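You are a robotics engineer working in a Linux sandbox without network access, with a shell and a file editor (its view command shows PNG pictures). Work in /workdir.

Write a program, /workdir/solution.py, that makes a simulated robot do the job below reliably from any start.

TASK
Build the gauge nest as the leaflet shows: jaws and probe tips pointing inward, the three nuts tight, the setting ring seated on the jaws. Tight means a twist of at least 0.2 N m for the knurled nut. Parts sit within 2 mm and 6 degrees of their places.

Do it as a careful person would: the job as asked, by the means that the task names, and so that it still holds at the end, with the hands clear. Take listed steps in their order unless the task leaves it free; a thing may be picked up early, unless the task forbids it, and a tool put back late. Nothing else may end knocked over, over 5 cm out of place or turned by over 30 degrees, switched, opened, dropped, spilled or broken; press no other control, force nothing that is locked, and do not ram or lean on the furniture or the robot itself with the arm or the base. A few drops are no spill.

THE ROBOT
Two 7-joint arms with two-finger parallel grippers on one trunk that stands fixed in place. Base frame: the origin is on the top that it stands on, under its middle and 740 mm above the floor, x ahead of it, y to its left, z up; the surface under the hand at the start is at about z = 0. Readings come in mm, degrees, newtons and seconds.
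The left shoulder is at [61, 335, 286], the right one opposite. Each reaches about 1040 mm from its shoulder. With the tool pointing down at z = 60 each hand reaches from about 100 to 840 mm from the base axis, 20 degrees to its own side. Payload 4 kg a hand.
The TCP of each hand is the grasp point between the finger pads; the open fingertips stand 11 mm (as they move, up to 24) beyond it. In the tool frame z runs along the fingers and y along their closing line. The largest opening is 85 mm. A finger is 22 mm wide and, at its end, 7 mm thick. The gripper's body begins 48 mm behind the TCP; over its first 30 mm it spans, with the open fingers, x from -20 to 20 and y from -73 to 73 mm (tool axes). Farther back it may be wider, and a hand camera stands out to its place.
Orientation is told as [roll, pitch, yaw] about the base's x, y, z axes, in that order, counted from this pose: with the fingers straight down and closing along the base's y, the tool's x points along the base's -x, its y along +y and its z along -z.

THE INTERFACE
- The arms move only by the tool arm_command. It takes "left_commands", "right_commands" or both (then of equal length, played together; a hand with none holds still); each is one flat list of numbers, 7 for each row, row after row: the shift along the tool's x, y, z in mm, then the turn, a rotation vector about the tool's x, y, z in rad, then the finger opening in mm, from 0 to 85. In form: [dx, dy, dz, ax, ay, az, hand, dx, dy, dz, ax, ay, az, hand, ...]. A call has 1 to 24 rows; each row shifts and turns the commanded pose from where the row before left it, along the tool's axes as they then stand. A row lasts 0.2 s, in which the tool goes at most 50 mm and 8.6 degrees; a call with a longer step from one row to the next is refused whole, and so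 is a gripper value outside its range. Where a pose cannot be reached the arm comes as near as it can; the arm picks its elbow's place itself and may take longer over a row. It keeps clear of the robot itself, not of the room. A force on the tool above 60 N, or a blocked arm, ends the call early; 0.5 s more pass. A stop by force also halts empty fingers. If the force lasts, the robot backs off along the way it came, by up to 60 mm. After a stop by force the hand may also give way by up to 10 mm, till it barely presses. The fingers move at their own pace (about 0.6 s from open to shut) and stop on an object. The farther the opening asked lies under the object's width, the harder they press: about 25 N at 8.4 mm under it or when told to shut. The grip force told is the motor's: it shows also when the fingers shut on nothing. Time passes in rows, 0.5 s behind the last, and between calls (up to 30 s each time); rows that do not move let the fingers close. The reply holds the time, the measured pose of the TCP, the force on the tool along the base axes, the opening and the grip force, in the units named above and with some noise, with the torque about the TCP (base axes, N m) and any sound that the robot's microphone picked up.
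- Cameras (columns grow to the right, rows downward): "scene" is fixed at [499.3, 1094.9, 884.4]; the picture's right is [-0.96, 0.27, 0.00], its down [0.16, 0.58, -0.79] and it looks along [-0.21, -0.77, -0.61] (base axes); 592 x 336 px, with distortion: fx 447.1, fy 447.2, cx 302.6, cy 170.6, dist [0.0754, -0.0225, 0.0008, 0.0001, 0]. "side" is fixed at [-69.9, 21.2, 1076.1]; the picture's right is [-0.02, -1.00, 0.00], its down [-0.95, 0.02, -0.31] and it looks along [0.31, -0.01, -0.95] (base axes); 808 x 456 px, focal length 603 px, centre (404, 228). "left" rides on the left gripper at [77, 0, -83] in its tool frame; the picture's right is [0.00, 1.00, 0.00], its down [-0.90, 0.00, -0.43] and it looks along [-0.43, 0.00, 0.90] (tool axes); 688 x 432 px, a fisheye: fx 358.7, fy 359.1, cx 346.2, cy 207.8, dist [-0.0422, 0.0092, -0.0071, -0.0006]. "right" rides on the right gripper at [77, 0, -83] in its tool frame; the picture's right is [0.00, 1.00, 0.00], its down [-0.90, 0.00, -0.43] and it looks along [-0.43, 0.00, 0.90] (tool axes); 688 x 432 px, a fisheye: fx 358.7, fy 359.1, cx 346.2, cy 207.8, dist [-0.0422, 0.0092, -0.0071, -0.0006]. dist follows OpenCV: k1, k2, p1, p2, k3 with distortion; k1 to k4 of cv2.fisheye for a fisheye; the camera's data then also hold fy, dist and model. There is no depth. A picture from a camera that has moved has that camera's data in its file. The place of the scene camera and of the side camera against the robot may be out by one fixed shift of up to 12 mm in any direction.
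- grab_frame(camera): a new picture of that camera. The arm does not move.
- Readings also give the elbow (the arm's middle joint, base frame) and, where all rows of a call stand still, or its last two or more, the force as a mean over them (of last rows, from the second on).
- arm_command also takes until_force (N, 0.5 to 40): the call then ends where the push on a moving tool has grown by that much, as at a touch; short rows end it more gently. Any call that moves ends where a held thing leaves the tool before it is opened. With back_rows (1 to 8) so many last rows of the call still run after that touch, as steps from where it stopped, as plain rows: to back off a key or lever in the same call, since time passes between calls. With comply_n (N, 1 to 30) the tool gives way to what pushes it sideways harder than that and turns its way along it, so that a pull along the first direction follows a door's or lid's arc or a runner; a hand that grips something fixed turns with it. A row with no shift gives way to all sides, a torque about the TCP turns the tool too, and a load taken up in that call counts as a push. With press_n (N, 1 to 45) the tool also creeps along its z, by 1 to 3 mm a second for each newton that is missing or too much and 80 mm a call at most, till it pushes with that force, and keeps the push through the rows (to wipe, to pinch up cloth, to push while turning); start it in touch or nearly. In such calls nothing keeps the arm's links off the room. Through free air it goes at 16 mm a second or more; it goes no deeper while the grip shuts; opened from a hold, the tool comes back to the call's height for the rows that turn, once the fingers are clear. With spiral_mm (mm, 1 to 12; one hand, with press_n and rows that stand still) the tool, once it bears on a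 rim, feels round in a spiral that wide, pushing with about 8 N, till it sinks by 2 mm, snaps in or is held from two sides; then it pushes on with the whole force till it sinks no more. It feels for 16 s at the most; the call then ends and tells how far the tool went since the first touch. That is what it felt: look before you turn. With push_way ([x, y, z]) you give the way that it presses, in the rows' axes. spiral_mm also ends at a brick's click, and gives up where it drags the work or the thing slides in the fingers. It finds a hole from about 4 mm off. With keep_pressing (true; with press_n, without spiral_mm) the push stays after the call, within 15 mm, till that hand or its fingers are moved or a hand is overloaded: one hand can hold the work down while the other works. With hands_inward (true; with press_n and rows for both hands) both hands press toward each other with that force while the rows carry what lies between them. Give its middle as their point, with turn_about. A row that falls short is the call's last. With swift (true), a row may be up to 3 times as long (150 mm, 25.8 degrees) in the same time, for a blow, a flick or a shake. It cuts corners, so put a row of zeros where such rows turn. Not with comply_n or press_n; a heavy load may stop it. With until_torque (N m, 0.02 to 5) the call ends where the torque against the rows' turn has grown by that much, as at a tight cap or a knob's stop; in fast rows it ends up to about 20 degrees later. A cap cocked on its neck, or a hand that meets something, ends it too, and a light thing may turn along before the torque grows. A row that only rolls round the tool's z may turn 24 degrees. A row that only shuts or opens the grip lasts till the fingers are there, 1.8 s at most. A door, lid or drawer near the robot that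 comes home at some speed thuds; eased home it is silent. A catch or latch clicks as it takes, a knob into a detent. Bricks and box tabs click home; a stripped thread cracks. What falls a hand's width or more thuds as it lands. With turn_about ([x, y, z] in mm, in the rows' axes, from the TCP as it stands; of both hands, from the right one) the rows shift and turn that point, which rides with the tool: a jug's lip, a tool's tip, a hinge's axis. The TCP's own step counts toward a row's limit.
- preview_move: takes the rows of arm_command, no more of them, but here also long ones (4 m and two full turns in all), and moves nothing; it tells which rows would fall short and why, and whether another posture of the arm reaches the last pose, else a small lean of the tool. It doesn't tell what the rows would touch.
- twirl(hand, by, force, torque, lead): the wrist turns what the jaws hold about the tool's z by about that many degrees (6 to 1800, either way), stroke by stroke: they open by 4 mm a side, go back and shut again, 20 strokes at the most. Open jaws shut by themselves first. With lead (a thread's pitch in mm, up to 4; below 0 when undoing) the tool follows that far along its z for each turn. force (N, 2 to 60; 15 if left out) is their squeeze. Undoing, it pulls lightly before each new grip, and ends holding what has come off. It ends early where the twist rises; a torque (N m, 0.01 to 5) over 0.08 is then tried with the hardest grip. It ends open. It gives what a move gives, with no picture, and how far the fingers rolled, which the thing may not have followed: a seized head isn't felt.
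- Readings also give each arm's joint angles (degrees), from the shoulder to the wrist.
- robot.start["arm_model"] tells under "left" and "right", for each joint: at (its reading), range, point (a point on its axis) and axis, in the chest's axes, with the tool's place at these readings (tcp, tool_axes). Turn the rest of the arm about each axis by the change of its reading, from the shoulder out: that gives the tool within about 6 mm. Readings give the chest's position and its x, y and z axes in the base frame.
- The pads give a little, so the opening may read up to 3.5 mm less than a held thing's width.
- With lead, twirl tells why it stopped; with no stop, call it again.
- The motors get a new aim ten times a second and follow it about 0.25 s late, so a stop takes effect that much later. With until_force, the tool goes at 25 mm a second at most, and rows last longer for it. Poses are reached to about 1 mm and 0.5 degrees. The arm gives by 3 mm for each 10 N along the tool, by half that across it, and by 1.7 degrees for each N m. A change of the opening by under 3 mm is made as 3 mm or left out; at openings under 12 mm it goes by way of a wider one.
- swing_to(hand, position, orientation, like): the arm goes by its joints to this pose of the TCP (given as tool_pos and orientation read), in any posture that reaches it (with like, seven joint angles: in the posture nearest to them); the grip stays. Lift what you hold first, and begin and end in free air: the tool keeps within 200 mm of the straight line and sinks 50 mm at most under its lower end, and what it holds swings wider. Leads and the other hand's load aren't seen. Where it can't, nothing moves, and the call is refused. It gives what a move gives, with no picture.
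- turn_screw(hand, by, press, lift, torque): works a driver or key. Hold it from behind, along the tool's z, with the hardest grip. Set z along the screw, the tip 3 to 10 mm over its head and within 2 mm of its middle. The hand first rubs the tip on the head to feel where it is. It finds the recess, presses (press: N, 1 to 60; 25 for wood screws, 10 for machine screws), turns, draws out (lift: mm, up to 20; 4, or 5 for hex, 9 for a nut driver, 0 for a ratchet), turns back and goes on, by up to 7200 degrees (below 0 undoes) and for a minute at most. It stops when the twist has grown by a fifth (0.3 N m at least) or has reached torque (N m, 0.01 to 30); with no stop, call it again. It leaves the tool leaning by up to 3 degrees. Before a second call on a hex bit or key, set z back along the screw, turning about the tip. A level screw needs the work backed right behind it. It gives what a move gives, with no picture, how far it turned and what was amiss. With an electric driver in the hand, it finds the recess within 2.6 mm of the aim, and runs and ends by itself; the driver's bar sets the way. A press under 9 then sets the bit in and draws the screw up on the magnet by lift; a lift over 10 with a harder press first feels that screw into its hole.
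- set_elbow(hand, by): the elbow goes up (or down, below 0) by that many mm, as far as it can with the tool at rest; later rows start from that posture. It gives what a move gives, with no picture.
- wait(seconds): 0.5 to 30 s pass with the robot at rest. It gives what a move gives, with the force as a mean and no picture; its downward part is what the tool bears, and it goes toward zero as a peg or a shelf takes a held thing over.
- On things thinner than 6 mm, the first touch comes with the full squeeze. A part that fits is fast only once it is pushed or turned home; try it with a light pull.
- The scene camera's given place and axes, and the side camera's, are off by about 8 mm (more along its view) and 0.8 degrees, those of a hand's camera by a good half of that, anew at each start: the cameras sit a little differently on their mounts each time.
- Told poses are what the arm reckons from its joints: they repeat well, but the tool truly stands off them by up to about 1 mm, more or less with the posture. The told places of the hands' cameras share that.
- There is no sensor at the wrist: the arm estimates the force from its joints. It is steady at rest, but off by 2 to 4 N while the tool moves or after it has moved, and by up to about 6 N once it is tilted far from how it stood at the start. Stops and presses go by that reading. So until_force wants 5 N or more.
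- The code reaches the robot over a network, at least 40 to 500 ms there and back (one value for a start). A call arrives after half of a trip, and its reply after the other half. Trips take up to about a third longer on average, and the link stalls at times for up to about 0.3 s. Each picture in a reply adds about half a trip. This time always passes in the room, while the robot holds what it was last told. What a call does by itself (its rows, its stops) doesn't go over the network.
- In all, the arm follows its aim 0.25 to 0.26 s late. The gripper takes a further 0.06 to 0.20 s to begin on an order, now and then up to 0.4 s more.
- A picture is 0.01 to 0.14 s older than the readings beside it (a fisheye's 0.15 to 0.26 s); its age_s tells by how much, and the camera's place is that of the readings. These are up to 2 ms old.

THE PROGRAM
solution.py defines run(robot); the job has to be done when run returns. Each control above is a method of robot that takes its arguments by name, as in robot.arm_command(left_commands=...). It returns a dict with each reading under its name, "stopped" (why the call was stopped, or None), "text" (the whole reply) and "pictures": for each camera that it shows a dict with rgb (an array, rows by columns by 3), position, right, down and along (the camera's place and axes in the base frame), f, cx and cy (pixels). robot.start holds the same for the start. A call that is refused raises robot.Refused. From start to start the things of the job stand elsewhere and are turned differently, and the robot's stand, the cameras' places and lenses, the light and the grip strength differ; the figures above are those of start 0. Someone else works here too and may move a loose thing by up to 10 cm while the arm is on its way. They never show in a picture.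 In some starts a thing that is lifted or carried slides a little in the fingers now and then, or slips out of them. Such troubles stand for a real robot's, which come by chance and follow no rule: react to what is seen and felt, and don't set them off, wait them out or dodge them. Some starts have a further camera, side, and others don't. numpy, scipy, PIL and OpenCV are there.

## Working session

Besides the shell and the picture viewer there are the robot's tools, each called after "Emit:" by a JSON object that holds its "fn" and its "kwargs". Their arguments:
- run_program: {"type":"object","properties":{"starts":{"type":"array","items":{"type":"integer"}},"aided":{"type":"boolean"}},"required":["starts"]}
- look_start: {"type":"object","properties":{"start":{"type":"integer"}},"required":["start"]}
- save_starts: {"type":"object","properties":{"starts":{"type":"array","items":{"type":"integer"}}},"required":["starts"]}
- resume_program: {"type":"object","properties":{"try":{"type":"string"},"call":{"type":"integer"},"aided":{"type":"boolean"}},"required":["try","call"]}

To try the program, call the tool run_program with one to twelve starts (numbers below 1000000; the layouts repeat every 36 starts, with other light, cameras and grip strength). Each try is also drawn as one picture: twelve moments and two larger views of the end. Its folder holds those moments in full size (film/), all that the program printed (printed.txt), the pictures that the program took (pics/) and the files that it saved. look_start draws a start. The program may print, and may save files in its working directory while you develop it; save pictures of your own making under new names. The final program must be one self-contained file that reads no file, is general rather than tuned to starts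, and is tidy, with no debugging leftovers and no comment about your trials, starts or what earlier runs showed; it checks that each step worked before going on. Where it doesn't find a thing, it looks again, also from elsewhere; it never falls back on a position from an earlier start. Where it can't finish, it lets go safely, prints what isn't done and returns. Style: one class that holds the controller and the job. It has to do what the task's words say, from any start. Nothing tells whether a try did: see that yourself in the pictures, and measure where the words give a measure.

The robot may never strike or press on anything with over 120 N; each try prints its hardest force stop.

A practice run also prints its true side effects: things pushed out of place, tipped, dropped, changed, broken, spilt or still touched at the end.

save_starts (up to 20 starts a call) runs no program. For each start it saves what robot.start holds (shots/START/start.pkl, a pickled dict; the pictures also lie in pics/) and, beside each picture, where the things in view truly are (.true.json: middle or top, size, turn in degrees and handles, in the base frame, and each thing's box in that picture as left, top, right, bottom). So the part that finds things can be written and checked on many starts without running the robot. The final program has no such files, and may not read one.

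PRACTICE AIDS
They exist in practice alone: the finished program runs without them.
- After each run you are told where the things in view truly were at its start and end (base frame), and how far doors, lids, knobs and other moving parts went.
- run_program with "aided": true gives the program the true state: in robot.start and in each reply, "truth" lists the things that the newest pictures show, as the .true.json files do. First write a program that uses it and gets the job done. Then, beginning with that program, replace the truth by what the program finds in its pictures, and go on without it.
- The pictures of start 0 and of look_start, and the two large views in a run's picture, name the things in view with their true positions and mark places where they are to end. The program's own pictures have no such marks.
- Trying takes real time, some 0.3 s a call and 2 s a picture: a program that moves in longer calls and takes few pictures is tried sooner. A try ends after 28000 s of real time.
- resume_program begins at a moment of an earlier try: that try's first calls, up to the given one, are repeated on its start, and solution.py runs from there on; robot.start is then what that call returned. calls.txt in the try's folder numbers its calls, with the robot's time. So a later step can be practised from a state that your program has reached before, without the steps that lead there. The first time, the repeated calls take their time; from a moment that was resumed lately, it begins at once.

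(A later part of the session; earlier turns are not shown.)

Emit:
{"fn": "run_program", "kwargs": {"starts": [100,101,102,103,104,105,106,107,108,109]}}

```text
start 100: the program ran to its end; ended at 1753 s after 806 calls; force stops 0; side effects: none; picture: runs/041_start100/film.png
truly, at the start (base frame, mm): stepped jaw middle [397.0, 325.0, 12.0], turned -12.0 degrees; probe cradle middle [390.0, -352.0, 18.0], turned -144.0 degrees; gauge probe middle [250.0, -475.0, 7.0], turned 34.0 degrees; stepped jaw middle [164.0, 284.0, 12.0], turned 55.0 degrees; probe cradle middle [512.0, -273.0, 18.0], turned 111.0 degrees; gauge probe middle [229.0, -76.0, 7.0], turned 128.0 degrees; stepped jaw middle [185.0, 154.0, 12.0], turned 56.0 degrees; probe cradle middle [155.0, -58.0, 18.0], turned 63.0 degrees; gauge probe middle [421.0, -288.0, 7.0], turned -171.0 degrees; setting ring middle [318.0, -180.0, 13.0], turned 151.0 degrees; knurled nut middle [413.0, -52.0, 7.0], turned 135.0 degrees; knurled nut middle [167.0, -196.0, 7.0], turned -2.0 degrees; knurled nut middle [365.0, -437.0, 7.0], turned -35.0 degrees; leaflet middle [594.0, 5.0, 133.0], turned -97.0 degrees; rubber boot middle [393.0, 428.0, 35.0], turned 180.0 degrees; steel ball middle [297.0, 417.0, 16.0], turned 180.0 degrees
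truly, at the end (base frame, mm): stepped jaw middle [312.0, 66.0, 24.0], turned -121.0 degrees; probe cradle middle [377.0, 44.0, 30.0], turned -60.0 degrees; gauge probe middle [258.0, 113.0, 39.0], turned 180.0 degrees; stepped jaw middle [391.0, 112.0, 24.0], turned 0.0 degrees; probe cradle middle [377.0, 179.0, 30.0], turned -120.0 degrees; gauge probe middle [378.0, 181.0, 39.0], turned 60.0 degrees; stepped jaw middle [312.0, 157.0, 24.0], turned 120.0 degrees; probe cradle middle [260.0, 112.0, 30.0], turned 180.0 degrees; gauge probe middle [377.0, 43.0, 39.0], turned -60.0 degrees; setting ring middle [339.0, 112.0, 39.0], turned -179.0 degrees; knurled nut middle [306.0, 167.0, 33.0], turned 105.0 degrees; knurled nut middle [402.0, 112.0, 33.0], turned 14.0 degrees; knurled nut middle [306.0, 56.0, 33.0], turned -126.0 degrees; outer race middle [263.0, 810.0, 13.0], turned -78.0 degrees; probe rest middle [293.0, -282.0, 11.0], turned -90.0 degrees; ball cage middle [368.0, 810.0, 9.0], turned -98.0 degrees
The gauge nest is built.

start 101: the program ran to its end; ended at 3092 s after 1873 calls; force stops 0; side effects: none; picture: runs/041_start101/film.png
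truly, at the start (base frame, mm): stepped jaw middle [131.0, -122.0, 12.0], turned -110.0 degrees; probe cradle middle [151.0, -356.0, 18.0], turned -125.0 degrees; gauge probe middle [370.0, -690.0, 7.0], turned -24.0 degrees; stepped jaw middle [403.0, -148.0, 12.0], turned 160.0 degrees; probe cradle middle [97.0, -525.0, 18.0], turned 9.0 degrees; gauge probe middle [192.0, -494.0, 7.0], turned 136.0 degrees; stepped jaw middle [247.0, -356.0, 12.0], turned 166.0 degrees; probe cradle middle [241.0, -716.0, 18.0], turned 174.0 degrees; gauge probe middle [313.0, -469.0, 7.0], turned 179.0 degrees; setting ring middle [389.0, -382.0, 13.0], turned 101.0 degrees; knurled nut middle [446.0, -636.0, 7.0], turned -4.0 degrees; knurled nut middle [396.0, -504.0, 7.0], turned 64.0 degrees; knurled nut middle [372.0, -734.0, 7.0], turned -43.0 degrees; rubber boot middle [343.0, 78.0, 35.0], turned 180.0 degrees; probe rest middle [243.0, -632.0, 11.0], turned -90.0 degrees; steel ball middle [247.0, 67.0, 16.0], turned 180.0 degrees
truly, at the end (base frame, mm): stepped jaw middle [340.0, -238.0, 24.0], turned 0.0 degrees; probe cradle middle [210.0, -238.0, 30.0], turned 0.0 degrees; gauge probe middle [328.0, -169.0, 39.0], turned 60.0 degrees; stepped jaw middle [261.0, -283.0, 24.0], turned -120.0 degrees; probe cradle middle [327.0, -305.0, 30.0], turned 120.0 degrees; gauge probe middle [209.0, -239.0, 39.0], turned -180.0 degrees; stepped jaw middle [262.0, -193.0, 24.0], turned 120.0 degrees; probe cradle middle [327.0, -171.0, 30.0], turned -120.0 degrees; gauge probe middle [328.0, -306.0, 39.0], turned -60.0 degrees; setting ring middle [288.0, -239.0, 39.0], turned 146.0 degrees; knurled nut middle [256.0, -294.0, 33.0], turned 135.0 degrees; knurled nut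 middle [256.0, -183.0, 33.0], turned 65.0 degrees; knurled nut middle [352.0, -238.0, 33.0], turned 19.0 degrees; thumb nut middle [203.0, 795.0, 7.0], turned 180.0 degrees; probe rest middle [243.0, -632.0, 11.0], turned -90.0 degrees; dust plug middle [263.0, 545.0, 15.0], turned 180.0 degrees
Setback: the fingers were stopped while turning a nut
The gauge nest is built.

start 102: the program ran to its end; ended at 2720 s after 1586 calls; force stops 0; side effects: none; picture: runs/041_start102/film.png
truly, at the start (base frame, mm): stepped jaw middle [192.0, 318.0, 12.0], turned -35.0 degrees; probe cradle middle [121.0, -153.0, 18.0], turned 86.0 degrees; gauge probe middle [382.0, 20.0, 7.0], turned -87.0 degrees; stepped jaw middle [499.0, 349.0, 12.0], turned -149.0 degrees; probe cradle middle [64.0, 173.0, 18.0], turned -154.0 degrees; gauge probe middle [396.0, -274.0, 7.0], turned -58.0 degrees; stepped jaw middle [162.0, 236.0, 12.0], turned -140.0 degrees; probe cradle middle [471.0, -191.0, 18.0], turned 172.0 degrees; gauge probe middle [293.0, -346.0, 7.0], turned -112.0 degrees; setting ring middle [243.0, 0.0, 13.0], turned -80.0 degrees; knurled nut middle [389.0, -108.0, 7.0], turned -34.0 degrees; knurled nut middle [329.0, 46.0, 7.0], turned -49.0 degrees; knurled nut middle [392.0, -200.0, 7.0], turned 75.0 degrees; leaflet middle [565.0, 70.0, 133.0], turned -94.0 degrees; rubber boot middle [343.0, 478.0, 35.0], turned 180.0 degrees; leaflet middle [537.0, 650.0, 133.0], turned -90.0 degrees
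truly, at the end (base frame, mm): stepped jaw middle [340.0, 162.0, 24.0], turned 0.0 degrees; probe cradle middle [327.0, 229.0, 30.0], turned -120.0 degrees; gauge probe middle [328.0, 94.0, 39.0], turned -60.0 degrees; stepped jaw middle [262.0, 116.0, 24.0], turned -120.0 degrees; probe cradle middle [327.0, 95.0, 30.0], turned -60.0 degrees; gauge probe middle [328.0, 230.0, 39.0], turned 60.0 degrees; stepped jaw middle [262.0, 207.0, 24.0], turned 120.0 degrees; probe cradle middle [210.0, 162.0, 30.0], turned -180.0 degrees; gauge probe middle [208.0, 162.0, 39.0], turned -180.0 degrees; setting ring middle [288.0, 162.0, 39.0], turned -66.0 degrees; knurled nut middle [352.0, 162.0, 33.0], turned -58.0 degrees; knurled nut middle [256.0, 106.0, 33.0], turned -127.0 degrees; knurled nut middle [256.0, 217.0, 33.0], turned 45.0 degrees; probe rest middle [243.0, -232.0, 11.0], turned -90.0 degrees; cage ring middle [353.0, 687.0, 6.0], turned 180.0 degrees; steel ball middle [179.0, 503.0, 16.0], turned 180.0 degrees
Setback: no way to grasp a jaw
Setback: no way to grasp a jaw
Setback: the fingers were stopped while turning a nut
The gauge nest is built.

start 103: the program ran to its end; ended at 1741 s after 875 calls; force stops 0; side effects: none; picture: runs/041_start103/film.png
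truly, at the start (base frame, mm): stepped jaw middle [195.0, -141.0, 12.0], turned -178.0 degrees; probe cradle middle [335.0, -396.0, 18.0], turned -120.0 degrees; gauge probe middle [25.0, -431.0, 7.0], turned 84.0 degrees; stepped jaw middle [224.0, -3.0, 12.0], turned -104.0 degrees; probe cradle middle [118.0, -644.0, 18.0], turned -99.0 degrees; gauge probe middle [145.0, -499.0, 7.0], turned 131.0 degrees; stepped jaw middle [389.0, -109.0, 12.0], turned -34.0 degrees; probe cradle middle [298.0, -562.0, 18.0], turned -22.0 degrees; gauge probe middle [350.0, -693.0, 7.0], turned 3.0 degrees; setting ring middle [234.0, -402.0, 13.0], turned 85.0 degrees; knurled nut middle [413.0, -508.0, 7.0], turned 125.0 degrees; knurled nut middle [99.0, -777.0, 7.0], turned -92.0 degrees; knurled nut middle [283.0, -790.0, 7.0], turned -134.0 degrees; leaflet middle [576.0, -346.0, 133.0], turned -90.0 degrees; rubber boot middle [343.0, 78.0, 35.0], turned 180.0 degrees; probe rest middle [243.0, -632.0, 11.0], turned -90.0 degrees
truly, at the end (base frame, mm): stepped jaw middle [261.0, -284.0, 24.0], turned -121.0 degrees; probe cradle middle [327.0, -306.0, 30.0], turned -60.0 degrees; gauge probe middle [208.0, -239.0, 39.0], turned 180.0 degrees; stepped jaw middle [261.0, -193.0, 24.0], turned 121.0 degrees; probe cradle middle [210.0, -238.0, 30.0], turned 0.0 degrees; gauge probe middle [328.0, -306.0, 39.0], turned -60.0 degrees; stepped jaw middle [340.0, -238.0, 24.0], turned 0.0 degrees; probe cradle middle [327.0, -170.0, 30.0], turned 60.0 degrees; gauge probe middle [328.0, -169.0, 39.0], turned 60.0 degrees; setting ring middle [288.0, -239.0, 39.0], turned 80.0 degrees; knurled nut middle [352.0, -238.0, 33.0], turned 153.0 degrees; knurled nut middle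 [256.0, -294.0, 33.0], turned 71.0 degrees; knurled nut middle [256.0, -183.0, 33.0], turned -123.0 degrees; ball cage middle [318.0, 460.0, 9.0], turned -98.0 degrees; dust plug middle [263.0, 545.0, 15.0], turned 180.0 degrees; outer race middle [213.0, 460.0, 13.0], turned -78.0 degrees
Setback: a nut lies otherwise than it seemed from afar
Setback: a nut slipped out of the fingers
Setback: no way to grasp a nut
Setback: a cradle slipped out of the fingers
Setback: no way to grasp a probe
Setback: a ring slipped out of the fingers
Setback: a cradle has left its seat
The gauge nest is built.

start 104: the program ran to its end; ended at 1656 s after 979 calls; force stops 0; side effects: none; picture: runs/041_start104/film.png
truly, at the start (base frame, mm): stepped jaw middle [159.0, -196.0, 12.0], turned 49.0 degrees; probe cradle middle [336.0, -373.0, 18.0], turned -123.0 degrees; gauge probe middle [442.0, -340.0, 7.0], turned 26.0 degrees; stepped jaw middle [423.0, -83.0, 12.0], turned -147.0 degrees; probe cradle middle [474.0, -539.0, 18.0], turned 111.0 degrees; gauge probe middle [456.0, -611.0, 7.0], turned 24.0 degrees; stepped jaw middle [332.0, 51.0, 12.0], turned 3.0 degrees; probe cradle middle [369.0, -487.0, 18.0], turned 42.0 degrees; gauge probe middle [269.0, -693.0, 7.0], turned -165.0 degrees; setting ring middle [227.0, -410.0, 13.0], turned -175.0 degrees; knurled nut middle [227.0, -644.0, 7.0], turned -170.0 degrees; knurled nut middle [173.0, -753.0, 7.0], turned -151.0 degrees; knurled nut middle [544.0, -551.0, 7.0], turned -115.0 degrees; probe rest middle [293.0, -582.0, 11.0], turned -90.0 degrees; leaflet middle [630.0, -287.0, 133.0], turned -90.0 degrees; rubber boot middle [393.0, 128.0, 35.0], turned 180.0 degrees
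truly, at the end (base frame, mm): stepped jaw middle [312.0, -143.0, 24.0], turned 120.0 degrees; probe cradle middle [260.0, -188.0, 30.0], turned 0.0 degrees; gauge probe middle [378.0, -118.0, 39.0], turned 59.0 degrees; stepped jaw middle [312.0, -233.0, 24.0], turned -120.0 degrees; probe cradle middle [377.0, -120.0, 30.0], turned -121.0 degrees; gauge probe middle [258.0, -189.0, 39.0], turned -180.0 degrees; stepped jaw middle [390.0, -188.0, 24.0], turned 0.0 degrees; probe cradle middle [377.0, -256.0, 30.0], turned 120.0 degrees; gauge probe middle [377.0, -257.0, 39.0], turned -60.0 degrees; setting ring middle [338.0, -188.0, 39.0], turned -160.0 degrees; knurled nut middle [306.0, -133.0, 33.0], turned -155.0 degrees; knurled nut middle [306.0, -244.0, 33.0], turned -118.0 degrees; knurled nut middle [402.0, -188.0, 33.0], turned 115.0 degrees; cage ring middle [403.0, 337.0, 6.0], turned 180.0 degrees; inner race middle [400.0, 425.0, 17.0], turned -70.0 degrees; leaflet middle [587.0, 300.0, 133.0], turned -90.0 degrees
Setback: no way to grasp a nut
The gauge nest is built.

start 105: the program ran to its end; ended at 2309 s after 1550 calls; force stops 0; side effects: none; picture: runs/041_start105/film.png
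truly, at the start (base frame, mm): stepped jaw middle [417.0, -327.0, 12.0], turned 157.0 degrees; probe cradle middle [277.0, -967.0, 18.0], turned 65.0 degrees; gauge probe middle [314.0, -1074.0, 7.0], turned -127.0 degrees; stepped jaw middle [324.0, -306.0, 12.0], turned 23.0 degrees; probe cradle middle [456.0, -616.0, 18.0], turned -75.0 degrees; gauge probe middle [425.0, -751.0, 7.0], turned 121.0 degrees; stepped jaw middle [159.0, -577.0, 12.0], turned 139.0 degrees; probe cradle middle [368.0, -631.0, 18.0], turned 89.0 degrees; gauge probe middle [514.0, -957.0, 7.0], turned -110.0 degrees; setting ring middle [267.0, -725.0, 13.0], turned -8.0 degrees; knurled nut middle [411.0, -902.0, 7.0], turned -128.0 degrees; knurled nut middle [441.0, -1038.0, 7.0], turned -144.0 degrees; knurled nut middle [93.0, -706.0, 7.0], turned 66.0 degrees; leaflet middle [587.0, 0.0, 133.0], turned -90.0 degrees; rubber boot middle [393.0, -172.0, 35.0], turned 180.0 degrees; cage ring middle [403.0, 37.0, 6.0], turned 180.0 degrees
truly, at the end (base frame, mm): stepped jaw middle [311.0, -443.0, 24.0], turned 120.0 degrees; probe cradle middle [377.0, -556.0, 30.0], turned 120.0 degrees; gauge probe middle [378.0, -557.0, 39.0], turned -60.0 degrees; stepped jaw middle [390.0, -488.0, 24.0], turned 0.0 degrees; probe cradle middle [377.0, -421.0, 30.0], turned 60.0 degrees; gauge probe middle [258.0, -488.0, 39.0], turned 180.0 degrees; stepped jaw middle [312.0, -534.0, 24.0], turned -120.0 degrees; probe cradle middle [260.0, -488.0, 30.0], turned 0.0 degrees; gauge probe middle [378.0, -419.0, 39.0], turned 60.0 degrees; setting ring middle [338.0, -488.0, 39.0], turned 22.0 degrees; knurled nut middle [402.0, -488.0, 33.0], turned 167.0 degrees; knurled nut middle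 [306.0, -433.0, 33.0], turned -170.0 degrees; knurled nut middle [306.0, -544.0, 33.0], turned 87.0 degrees; thumb nut middle [253.0, 545.0, 7.0], turned 180.0 degrees; probe rest middle [293.0, -882.0, 11.0], turned -90.0 degrees; dust plug middle [313.0, 295.0, 15.0], turned 180.0 degrees
Setback: the fingers did not close on a jaw
Setback: a jaw is no longer where it was seen
Setback: the fingers were stopped while turning a nut
The gauge nest is built.

start 106: the program ran to its end; ended at 1848 s after 1307 calls; force stops 0; side effects: none; picture: runs/041_start106/film.png
truly, at the start (base frame, mm): stepped jaw middle [442.0, 351.0, 12.0], turned 23.0 degrees; probe cradle middle [269.0, -273.0, 18.0], turned 165.0 degrees; gauge probe middle [517.0, -178.0, 7.0], turned 57.0 degrees; stepped jaw middle [332.0, 428.0, 12.0], turned -166.0 degrees; probe cradle middle [373.0, 80.0, 18.0], turned 53.0 degrees; gauge probe middle [468.0, 59.0, 7.0], turned -151.0 degrees; stepped jaw middle [154.0, 230.0, 12.0], turned -82.0 degrees; probe cradle middle [172.0, 108.0, 18.0], turned 17.0 degrees; gauge probe middle [310.0, -381.0, 7.0], turned -131.0 degrees; setting ring middle [152.0, -5.0, 13.0], turned 125.0 degrees; knurled nut middle [379.0, -41.0, 7.0], turned 67.0 degrees; knurled nut middle [439.0, -80.0, 7.0], turned 157.0 degrees; knurled nut middle [467.0, -279.0, 7.0], turned -122.0 degrees; rubber boot middle [393.0, 528.0, 35.0], turned 180.0 degrees; leaflet middle [628.0, 91.0, 133.0], turned -88.0 degrees; probe rest middle [293.0, -182.0, 11.0], turned -90.0 degrees
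truly, at the end (base frame, mm): stepped jaw middle [312.0, 257.0, 24.0], turned 120.0 degrees; probe cradle middle [260.0, 212.0, 30.0], turned -179.0 degrees; gauge probe middle [378.0, 143.0, 39.0], turned -61.0 degrees; stepped jaw middle [312.0, 166.0, 24.0], turned -121.0 degrees; probe cradle middle [377.0, 144.0, 30.0], turned 119.0 degrees; gauge probe middle [259.0, 212.0, 39.0], turned -179.0 degrees; stepped jaw middle [390.0, 212.0, 24.0], turned 0.0 degrees; probe cradle middle [377.0, 280.0, 30.0], turned 60.0 degrees; gauge probe middle [378.0, 281.0, 39.0], turned 60.0 degrees; setting ring middle [338.0, 211.0, 39.0], turned 155.0 degrees; knurled nut middle [306.0, 156.0, 33.0], turned 5.0 degrees; knurled nut middle [402.0, 212.0, 33.0], turned -78.0 degrees; knurled nut middle [306.0, 267.0, 33.0], turned -72.0 degrees; probe rest middle [293.0, -182.0, 11.0], turned -90.0 degrees; outer race middle [263.0, 910.0, 13.0], turned -78.0 degrees; steel ball middle [229.0, 553.0, 16.0], turned 180.0 degrees
The gauge nest is built.

start 107: the program ran to its end; ended at 1589 s after 925 calls; force stops 0; side effects: none; picture: runs/041_start107/film.png
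truly, at the start (base frame, mm): stepped jaw middle [427.0, -180.0, 12.0], turned 138.0 degrees; probe cradle middle [381.0, -431.0, 18.0], turned 40.0 degrees; gauge probe middle [287.0, -448.0, 7.0], turned -60.0 degrees; stepped jaw middle [283.0, -162.0, 12.0], turned 11.0 degrees; probe cradle middle [503.0, -742.0, 18.0], turned -125.0 degrees; gauge probe middle [417.0, -622.0, 7.0], turned 70.0 degrees; stepped jaw middle [205.0, -389.0, 12.0], turned -144.0 degrees; probe cradle middle [188.0, -455.0, 18.0], turned 8.0 degrees; gauge probe middle [326.0, -840.0, 7.0], turned -45.0 degrees; setting ring middle [319.0, -578.0, 13.0], turned -165.0 degrees; knurled nut middle [423.0, -536.0, 7.0], turned -93.0 degrees; knurled nut middle [122.0, -712.0, 7.0], turned 172.0 degrees; knurled nut middle [147.0, -638.0, 7.0], turned 91.0 degrees; rubber boot middle [393.0, 28.0, 35.0], turned -180.0 degrees; steel ball middle [297.0, 17.0, 16.0], turned -180.0 degrees; steel ball middle [297.0, 53.0, 16.0], turned 180.0 degrees
truly, at the end (base frame, mm): stepped jaw middle [311.0, -242.0, 24.0], turned 120.0 degrees; probe cradle middle [377.0, -355.0, 30.0], turned 120.0 degrees; gauge probe middle [378.0, -357.0, 39.0], turned -60.0 degrees; stepped jaw middle [391.0, -288.0, 24.0], turned 0.0 degrees; probe cradle middle [377.0, -220.0, 30.0], turned -121.0 degrees; gauge probe middle [379.0, -219.0, 39.0], turned 59.0 degrees; stepped jaw middle [312.0, -333.0, 24.0], turned -120.0 degrees; probe cradle middle [260.0, -288.0, 30.0], turned -180.0 degrees; gauge probe middle [258.0, -288.0, 39.0], turned -180.0 degrees; setting ring middle [338.0, -289.0, 39.0], turned 166.0 degrees; knurled nut middle [402.0, -288.0, 33.0], turned -168.0 degrees; knurled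 nut middle [306.0, -343.0, 33.0], turned -51.0 degrees; knurled nut middle [306.0, -233.0, 33.0], turned -168.0 degrees; inner race middle [400.0, 325.0, 17.0], turned -70.0 degrees; ball cage middle [368.0, 410.0, 9.0], turned -98.0 degrees; outer race middle [263.0, 410.0, 13.0], turned -78.0 degrees
The gauge nest is built.

start 108: the program ran to its end; ended at 2148 s after 908 calls; force stops 0; side effects: none; picture: runs/041_start108/film.png
truly, at the start (base frame, mm): stepped jaw middle [427.0, 194.0, 12.0], turned 126.0 degrees; probe cradle middle [431.0, -289.0, 18.0], turned 56.0 degrees; gauge probe middle [246.0, -345.0, 7.0], turned -158.0 degrees; stepped jaw middle [192.0, 165.0, 12.0], turned 24.0 degrees; probe cradle middle [500.0, -348.0, 18.0], turned 125.0 degrees; gauge probe middle [406.0, -203.0, 7.0], turned -166.0 degrees; stepped jaw middle [279.0, 307.0, 12.0], turned -60.0 degrees; probe cradle middle [124.0, 32.0, 18.0], turned 70.0 degrees; gauge probe middle [301.0, -191.0, 7.0], turned 147.0 degrees; setting ring middle [449.0, -109.0, 13.0], turned 128.0 degrees; knurled nut middle [275.0, 3.0, 7.0], turned -21.0 degrees; knurled nut middle [163.0, -347.0, 7.0], turned -158.0 degrees; knurled nut middle [147.0, -235.0, 7.0], turned -50.0 degrees; rubber boot middle [393.0, 428.0, 35.0], turned -180.0 degrees; steel ball middle [297.0, 417.0, 16.0], turned -180.0 degrees; leaflet middle [587.0, 600.0, 133.0], turned -90.0 degrees
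truly, at the end (base frame, mm): stepped jaw middle [312.0, 158.0, 24.0], turned 120.0 degrees; probe cradle middle [377.0, 180.0, 30.0], turned 59.0 degrees; gauge probe middle [378.0, 181.0, 39.0], turned 59.0 degrees; stepped jaw middle [391.0, 112.0, 24.0], turned 0.0 degrees; probe cradle middle [377.0, 44.0, 30.0], turned 120.0 degrees; gauge probe middle [377.0, 43.0, 39.0], turned -60.0 degrees; stepped jaw middle [312.0, 67.0, 24.0], turned -120.0 degrees; probe cradle middle [260.0, 112.0, 30.0], turned 180.0 degrees; gauge probe middle [258.0, 112.0, 39.0], turned 180.0 degrees; setting ring middle [338.0, 112.0, 39.0], turned 143.0 degrees; knurled nut middle [306.0, 167.0, 33.0], turned 10.0 degrees; knurled nut middle [306.0, 57.0, 33.0], turned -148.0 degrees; knurled nut middle [402.0, 112.0, 33.0], turned -69.0 degrees; outer race middle [263.0, 810.0, 13.0], turned -78.0 degrees; probe rest middle [293.0, -282.0, 11.0], turned -90.0 degrees; dust plug middle [313.0, 895.0, 15.0], turned -180.0 degrees
Setback: a nut slipped out of the fingers
Setback: a nut slipped out of the fingers
Setback: a probe is no longer where it was seen
Setback: a cradle has left its seat
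Setback: a cradle is no longer where it was seen
Setback: not found: a cradle
The gauge nest is built.

start 109: the program ran to its end; ended at 1560 s after 735 calls; force stops 0; side effects: none; picture: runs/041_start109/film.png
truly, at the start (base frame, mm): stepped jaw middle [498.0, 411.0, 12.0], turned -115.0 degrees; probe cradle middle [412.0, -220.0, 18.0], turned -167.0 degrees; gauge probe middle [150.0, -214.0, 7.0], turned 159.0 degrees; stepped jaw middle [375.0, 376.0, 12.0], turned 135.0 degrees; probe cradle middle [464.0, -38.0, 18.0], turned 161.0 degrees; gauge probe middle [210.0, -6.0, 7.0], turned -51.0 degrees; stepped jaw middle [210.0, 380.0, 12.0], turned 173.0 degrees; probe cradle middle [341.0, 43.0, 18.0], turned -90.0 degrees; gauge probe middle [279.0, -265.0, 7.0], turned -133.0 degrees; setting ring middle [93.0, -124.0, 13.0], turned 176.0 degrees; knurled nut middle [370.0, -74.0, 7.0], turned 12.0 degrees; knurled nut middle [478.0, 71.0, 7.0], turned 117.0 degrees; knurled nut middle [299.0, -58.0, 7.0], turned -125.0 degrees; leaflet middle [615.0, 70.0, 133.0], turned -89.0 degrees; rubber boot middle [393.0, 528.0, 35.0], turned -180.0 degrees; probe rest middle [293.0, -182.0, 11.0], turned -90.0 degrees
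truly, at the end (base frame, mm): stepped jaw middle [390.0, 212.0, 24.0], turned 0.0 degrees; probe cradle middle [260.0, 212.0, 30.0], turned 0.0 degrees; gauge probe middle [378.0, 280.0, 39.0], turned 60.0 degrees; stepped jaw middle [312.0, 166.0, 24.0], turned -120.0 degrees; probe cradle middle [377.0, 145.0, 30.0], turned -60.0 degrees; gauge probe middle [377.0, 143.0, 39.0], turned -60.0 degrees; stepped jaw middle [312.0, 257.0, 24.0], turned 120.0 degrees; probe cradle middle [377.0, 279.0, 30.0], turned 60.0 degrees; gauge probe middle [258.0, 213.0, 39.0], turned -180.0 degrees; setting ring middle [338.0, 211.0, 39.0], turned -124.0 degrees; knurled nut middle [402.0, 212.0, 33.0], turned 130.0 degrees; knurled nut middle [306.0, 267.0, 33.0], turned -170.0 degrees; knurled nut middle [306.0, 157.0, 33.0], turned -173.0 degrees; probe rest middle [293.0, -182.0, 11.0], turned -90.0 degrees; outer race middle [263.0, 910.0, 13.0], turned -78.0 degrees; steel ball middle [229.0, 553.0, 16.0], turned 180.0 degrees
Setback: a jaw slipped out of the fingers
Setback: a jaw slipped out of the fingers
Setback: a cradle slipped out of the fingers
The gauge nest is built.
```

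```bash
cd /workdir && wc -l solution.py && ls runs | tail -15 && for s in 101 102 105; do echo "== $s"; cat runs/041_start$s/printed.txt | head -40; done
```

```text
2070 solution.py
036_start87
037_start87
038_start87
039_start87
040_start87
041_start100
041_start101
041_start102
041_start103
041_start104
041_start105
041_start106
041_start107
041_start108
041_start109
== 101
Setback: the fingers were stopped while turning a nut
The gauge nest is built.
== 102
Setback: no way to grasp a jaw
Setback: no way to grasp a jaw
Setback: the fingers were stopped while turning a nut
The gauge nest is built.
== 105
Setback: the fingers did not close on a jaw
Setback: a jaw is no longer where it was seen
Setback: the fingers were stopped while turning a nut
The gauge nest is built.
```

```bash
cd /workdir && grep -n "def " solution.py | sed -n 1,200p
```

```text
23:def shift(x=0.0, y=0.0, z=0.0):
29:def turn(axis, degrees):
35:def nudge(six):
40:def inverse(pose):
47:def carry(pose, points):
51:def rotation_between(a, b):
56:def angle_between(a, b):
60:def distance(a, b):
64:def foot_of(pose):
69:def unit(v):
73:def ramp(values, zero, one):
82:def new_shape():
86:def add_edges(shape, points, tangents):
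91:def spaced(length, gap):
96:def add_line(shape, a, b, gap=2.0):
101:def add_loop(shape, corners, gap=2.0):
106:def circle(centre, axis, radius, shares):
113:def add_circle(shape, centre, axis, radius, gap=1.5):
117:def box_corners(xs, ys, zs):
121:def solid_of(corners, inset=0.15):
127:def add_solid(shape, corners):
132:def add_rod(shape, start, axis, radius, length, gap=1.5, ends=(0, 1)):
150:def rim_shape():
159:def plate_shape():
177:def jaw_shape():
193:def boss_shape():
199:def nut_shape():
209:def cradle_shape():
230:def probe_shape():
238:def ring_shape():
255:def seats_of(kind):
266:def tip_reach(opening):
271:def finger_screens(opening):
284:def make_view(picture):
297:def lens_gain(view, t):
302:def pixels(view, q):
311:def project(view, points):
315:def on_level(view, px, z):
327:def in_picture(view, px, margin=4):
335:def sample(image, px):
342:def hidden(points, eye, solids):
355:def moved_solids(pose, solids):
360:def contour(shape, eye):
374:def seen_edges(view, shape, pose):
390:def match_edges(view, px, normals, reach):
407:def edge_support(view, shape, pose):
416:def fit_edges(scene, spread, reaches=(6, 4, 3, 2, 2)):
430:        def drift(sights_now):
454:def joint_frames(arm, joints):
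466:def joint_places(arm, frames):
470:def make_arm(model, chest, tool):
485:def tool_at(arm, joints):
489:def settle(arm, joints, goals, rounds=4):
503:def joint_room(arm, joints):
508:def postures(arm, tool, swivels=(0, -15, 15, -30, 30, -50, 50, -72, 72)):
537:def aloofness(arm, joints):
549:def body_balls(arm, joints, opening, load=0):
570:def off_segment(points, a, b):
576:def off_solid(points, solid):
585:def off_trunk(points):
598:def cells_of(points):
603:def fill(chart, corners, value):
608:def heights_of(things):
617:def square(side):
621:def bench_extent(bare, shoulders):
628:def unknown_heights(clear, extent):
642:def relief_of(heights):
653:def off_relief(relief, points):
662:def chroma_of(view):
668:def bench_tint(view):
678:def colours_of(view, tint):
689:def open_pixels(view):
698:def seen_on_map(view):
707:def round_kernel(inner, outer, cell):
714:def find_plate(views, seen, bare):
746:def new_part(kind, pose, score=1.0, views=()):
751:def corners_of(kind, pose):
755:def lowest(kind, pose):
759:def grounded(kind, rest):
763:def middle_of(kind, pose):
768:def off_plate(plate, points):
773:def levelled(kind, pose):
781:def shade_of(part):
791:def marks_in(view, kind, plate, region):
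804:    def mean_between(radii):
812:def edge_maps(view):
825:def inner_points(shape):
829:def slid(view, kind, pose, reach):
844:def best_of(fits, count):
849:def guesses_at(view, kind, px, level, rest):
858:def silhouette(view, shape, pose):
866:def outline_score(view, kind, pose, plate):
884:def clutter(view, kind, pose):
894:def lacks_mark(views, kind, pose):
902:def fit_part(views, kind, pose, plate, flat=True, reaches=(4, 3, 2, 2)):
906:    def placed(x):
920:def fits_propped(views, kind, pose, seen_in, plate):
932:def fit_resting(view, kind, px, plate, rests):
942:def parts_in(view, kind, plate, region, rests):
948:def reaches_into(one, other):
953:def lie_alike(kind, a, b):
962:def span(first, last, gap=3.0):
966:def pinch(axis, width, enough, cost, *patches):
981:def fitting_hold(tips, width, along=0.0, yaw=0.0, cost=0.0):
1004:def cheapest(plans):
1008:def hover_over(tool, share=1.0):
1013:def finger_points(width, opening):
1021:def finger_costs(relief, tools, width):
1031:def fitting_grasps(kind, pose, relief):
1043:def hand_is_over_bench(tools):
1048:def turns_from_upright(pose):
1052:def pinch_holds(kind, pose, way, closing, tilt):
1074:def moving_grasps(kind, pose, relief):
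1105:def drag_ways(kind, pose, relief):
1117:def touches(kind, pose, relief):
1138:    def __init__(self, robot):
1160:    def tool(self, hand):
1165:    def joints(self, hand):
1168:    def width(self, hand):
1171:    def call(self, control, **arguments):
1185:    def send(self, steps, openings=None, **options):
1190:    def move(self, goal, step=20.0, twist=6.0, **options):
1203:    def lift(self, height):
1206:    def grip(self, opening):
1210:    def swing(self, joints, goal=None, splits=2):
1230:    def travel(self, joints, goal=None):
1239:    def parking(self, hand):
1247:    def park(self, hand):
1257:    def use(self, hand):
1266:    def clearance(self, hand, joints, fingers=True):
1283:    def posture(self, hand, goal, *onward, margin=12.0):
1299:    def sweep_is_clear(self, a, b, margin):
1307:    def route(self, goal, margin=22.0):
1339:    def study(self, hand, view):
1346:    def look(self):
1350:    def screened(self, view, but=None):
1356:    def inspect(self, point, reach, unlike=(), aside=0.0):
1375:    def examine(self, point, reach, unlike):
1382:    def calibrate(self):
1391:        def fit(shape, mount, pose, reaches):
1392:            def unpack(x):
1395:            def scene(x):
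1416:    def sight_plate(self, view):
1424:    def chart(self, views):
1431:    def redraw_map(self):
1438:    def update_relief(self):
1444:    def relief_without(self, but):
1450:    def loose(self, kind=None):
1453:    def free_seats(self, kind):
1457:    def missing(self, score=0.0):
1462:    def forget(self, part):
1465:    def rivals(self, find, others):
1469:        def spot(part):
1474:    def has_room(self, kind, pose):
1479:    def enter(self, find):
1492:    def take_stock(self, view, kinds):
1498:    def bench_region(self, margin):
1502:    def candidates(self, view, least):
1510:    def follow_up(self, view):
1519:    def refine(self, part, view):
1541:    def sweep(self, focus, done):
1557:    def survey(self):
1559:        def focus():
1562:        def done(points):
1574:    def locate_plate(self):
1582:    def search(self):
1584:        def done(points):
1609:    def seat_score(self, part, views):
1620:    def sits(self, part, views):
1624:    def check_free_seats(self, views):
1633:    def review(self):
1644:    def give_up_on(self, part, reason):
1651:    def misses_on(self, part):
1656:    def note_miss(self, part, tool):
1659:    def repeats(self, part, tool):
1662:    def pick_plan(self, hand, part, grasp):
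1673:    def seat_plan(self, hand, kind, hold, seats):
1684:    def fitting_plan(self, parts):
1700:    def moving_plan(self, parts):
1721:    def free_places(self, hand, part, grasp):
1743:    def is_handy(self, part, was):
1756:    def staging(self, hand, part, grasp):
1767:    def drag_plan(self, part):
1780:    def drag(self, plan):
1797:    def pick(self, plan):
1831:    def release(self, pose, seat=None):
1841:    def put_aside(self):
1851:    def measure_hold(self, view):
1860:            def placed(x):
1878:    def lower(self, goal):
1880:        def height():
1889:    def fit(self, seating):
1913:    def run_down(self, seat, hold, strokes):
1922:    def nip_up(self, seat, hold):
1927:        def twists(angles):
1949:    def tighten(self, nut):
1976:    def get_bearings(self):
1989:    def advance(self, kind):
2012:    def next_step(self):
2036:    def not_done(self):
```

```bash
cd /workdir && sed -n 1130,1265p solution.py
```

```text
# ---------------------------------------------------------------- the controller and the job

Setback = RuntimeError          # a step did not work; the job may try it again
STILL = np.zeros(6)             # a row that does not move
PATIENCE = 40                   # so many steps in a row may bring the nest no further


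class NestBuilder:
    def __init__(self, robot):
        self.robot, self.reading = robot, robot.start
        chest = np.array(robot.start['chest position'])
        self.aim = {hand: self.tool(hand) for hand in HANDS}
        self.opening = {hand: 85.0 for hand in HANDS}
        self.arms = {hand: make_arm(robot.start['arm_model'][hand], chest, self.aim[hand]) for hand in HANDS}
        self.shoulders = np.array([self.arms[hand].shoulder for hand in HANDS])
        self.pillars = [TRUNK_BAR, TRUNK_FOOT] + [
            solid_of(np.vstack([circle(top * [1, 1, k], Z, 52, np.arange(8) / 8)[0] for k in (0, 1.2)]))
            for top in self.shoulders]
        self.hand, self.parked = 'right', {hand: self.joints(hand) for hand in HANDS}
        self.mount, self.tint, self.calibrated, self.views = {}, {}, set(), []
        self.plate, self.parts, self.phantoms, self.held, self.lost_at = None, [], [], None, None
        self.reviewed, self.refused, self.misses, self.patience = False, {hand: [] for hand in HANDS}, [], PATIENCE
        for hand in HANDS:
            view = make_view(robot.start['pictures'][hand])
            self.mount[hand], self.tint[hand] = inverse(self.aim[hand]) @ view.pose, bench_tint(view)
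            self.views.append(self.study(hand, view))
        self.redraw_map()

    # ---- readings

    def tool(self, hand):
        pose = shift(*self.reading[hand + '_tool_pos'])
        pose[:3, :3] = Rotation.from_euler('xyz', self.reading[hand + '_orientation'], degrees=True).as_matrix()
        return pose @ DOWN

    def joints(self, hand):
        return np.array(self.reading[hand + '_joint angles'])

    def width(self, hand):
        return self.reading[hand + '_grip_width']

    def call(self, control, **arguments):
        """Runs a control that moves and gives the reason of a stop; notices when the held part is gone."""
        self.reading = control(**arguments)
        hand, stopped = self.hand, self.reading['stopped']
        if stopped:
            self.aim[hand] = self.tool(hand)
        if self.held and ('left the tool' in (stopped or '') or self.width(hand) < self.held.width - 6):
            kind, self.held, self.aim[hand] = self.held.kind, None, self.tool(hand)
            self.lost_at, self.reviewed = foot_of(self.aim[hand]), False
            raise Setback(f'a {kind} slipped out of the fingers')
        return stopped

    # ---- moving the hand that is in use

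    def send(self, steps, openings=None, **options):
        openings = openings or [self.opening[self.hand]] * len(steps)
        rows = [float(number) for step, opening in zip(steps, openings) for number in (*step, opening)]
        return self.call(self.robot.arm_command, **{self.hand + '_commands': rows}, **options)

    def move(self, goal, step=20.0, twist=6.0, **options):
        """Moves the tool along a straight line; gives the reason if it was stopped on the way."""
        start = self.aim[self.hand]
        line, spin = goal[:3, 3] - start[:3, 3], rotation_between(start, goal)
        count = int(np.ceil(max(np.linalg.norm(line) / step, np.linalg.norm(spin) / twist, 1)))
        steps = [[*((start @ turn(spin, k / count))[:3, :3].T @ line / count), *np.radians(spin / count)]
                 for k in range(count)]
        for first in range(0, count, 24):
            if stopped := self.send(steps[first:first + 24], **options):
                return stopped
        self.aim[self.hand] = goal if distance(goal, self.tool(self.hand)) < 4 else self.tool(self.hand)
        return None

    def lift(self, height):
        self.move(shift(z=height) @ self.aim[self.hand])

    def grip(self, opening):
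        self.opening[self.hand] = float(np.clip(opening, 0, 85))
        self.send([STILL])

    def swing(self, joints, goal=None, splits=2):
        """Goes to a posture by the joints, in shorter swings if the robot refuses the whole one."""
        hand = self.hand
        goal = tool_at(self.arms[hand], joints)[0] if goal is None else goal
        angles = Rotation.from_matrix((goal @ DOWN)[:3, :3]).as_euler('xyz', degrees=True)
        try:
            stopped = self.call(self.robot.swing_to, hand=hand, position=goal[:3, 3].tolist(), orientation=angles.tolist(),
                                like=joints.tolist())
        except self.robot.Refused:
            if not splits:
                self.refused[hand].append(joints)
                raise Setback(f'the robot finds no way for the {hand} arm') from None
            self.swing((self.joints(hand) + joints) / 2, splits=splits - 1)
            return self.swing(joints, goal, splits - 1)
        if stopped or distance(goal, self.tool(hand)) > 4:
            self.aim[hand] = self.tool(hand)
            self.refused[hand].append(joints)
            raise Setback(f'the {hand} arm did not get to its place: {stopped}')
        self.aim[hand] = goal

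    def travel(self, joints, goal=None):
        way = self.route(joints)
        if way is None:
            self.refused[self.hand].append(joints)
            raise Setback(f'no clear way for the {self.hand} arm')
        for via in way[:-1]:
            self.swing(via)
        self.swing(joints, goal)

    def parking(self, hand):
        """Clear postures out on the arm's own side, those that leave the other arm the most room first."""
        arm, side = self.arms[hand], 1 if hand == 'left' else -1
        joints = np.vstack([postures(arm, shift(*arm.shoulder[:2], 320) @ turn(Z, side * pan) @ shift(out) @ DOWN, (0, -15, 15))[0]
                            for pan in range(0, 81, 10) for out in (290, 360, 430)])
        joints = joints[self.clearance(hand, joints, False) > 22]
        return joints[np.argsort(-aloofness(arm, joints))]

    def park(self, hand):
        arm, self.hand = self.arms[hand], hand
        for joints in self.parking(hand)[:12]:
            if aloofness(arm, joints)[0] < aloofness(arm, self.joints(hand))[0] + 40:
                break
            if self.route(joints):
                self.travel(joints)
                break
        self.parked[hand] = self.joints(hand)

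    def use(self, hand):
        """Takes the other arm out of the way and gets this one ready."""
        self.park(OTHER[hand])
        self.hand = hand
        if self.calibrated and hand not in self.calibrated and not self.calibrate():
            raise Setback(f'the {hand} camera does not make out the plate')

    # ---- planning motions
```

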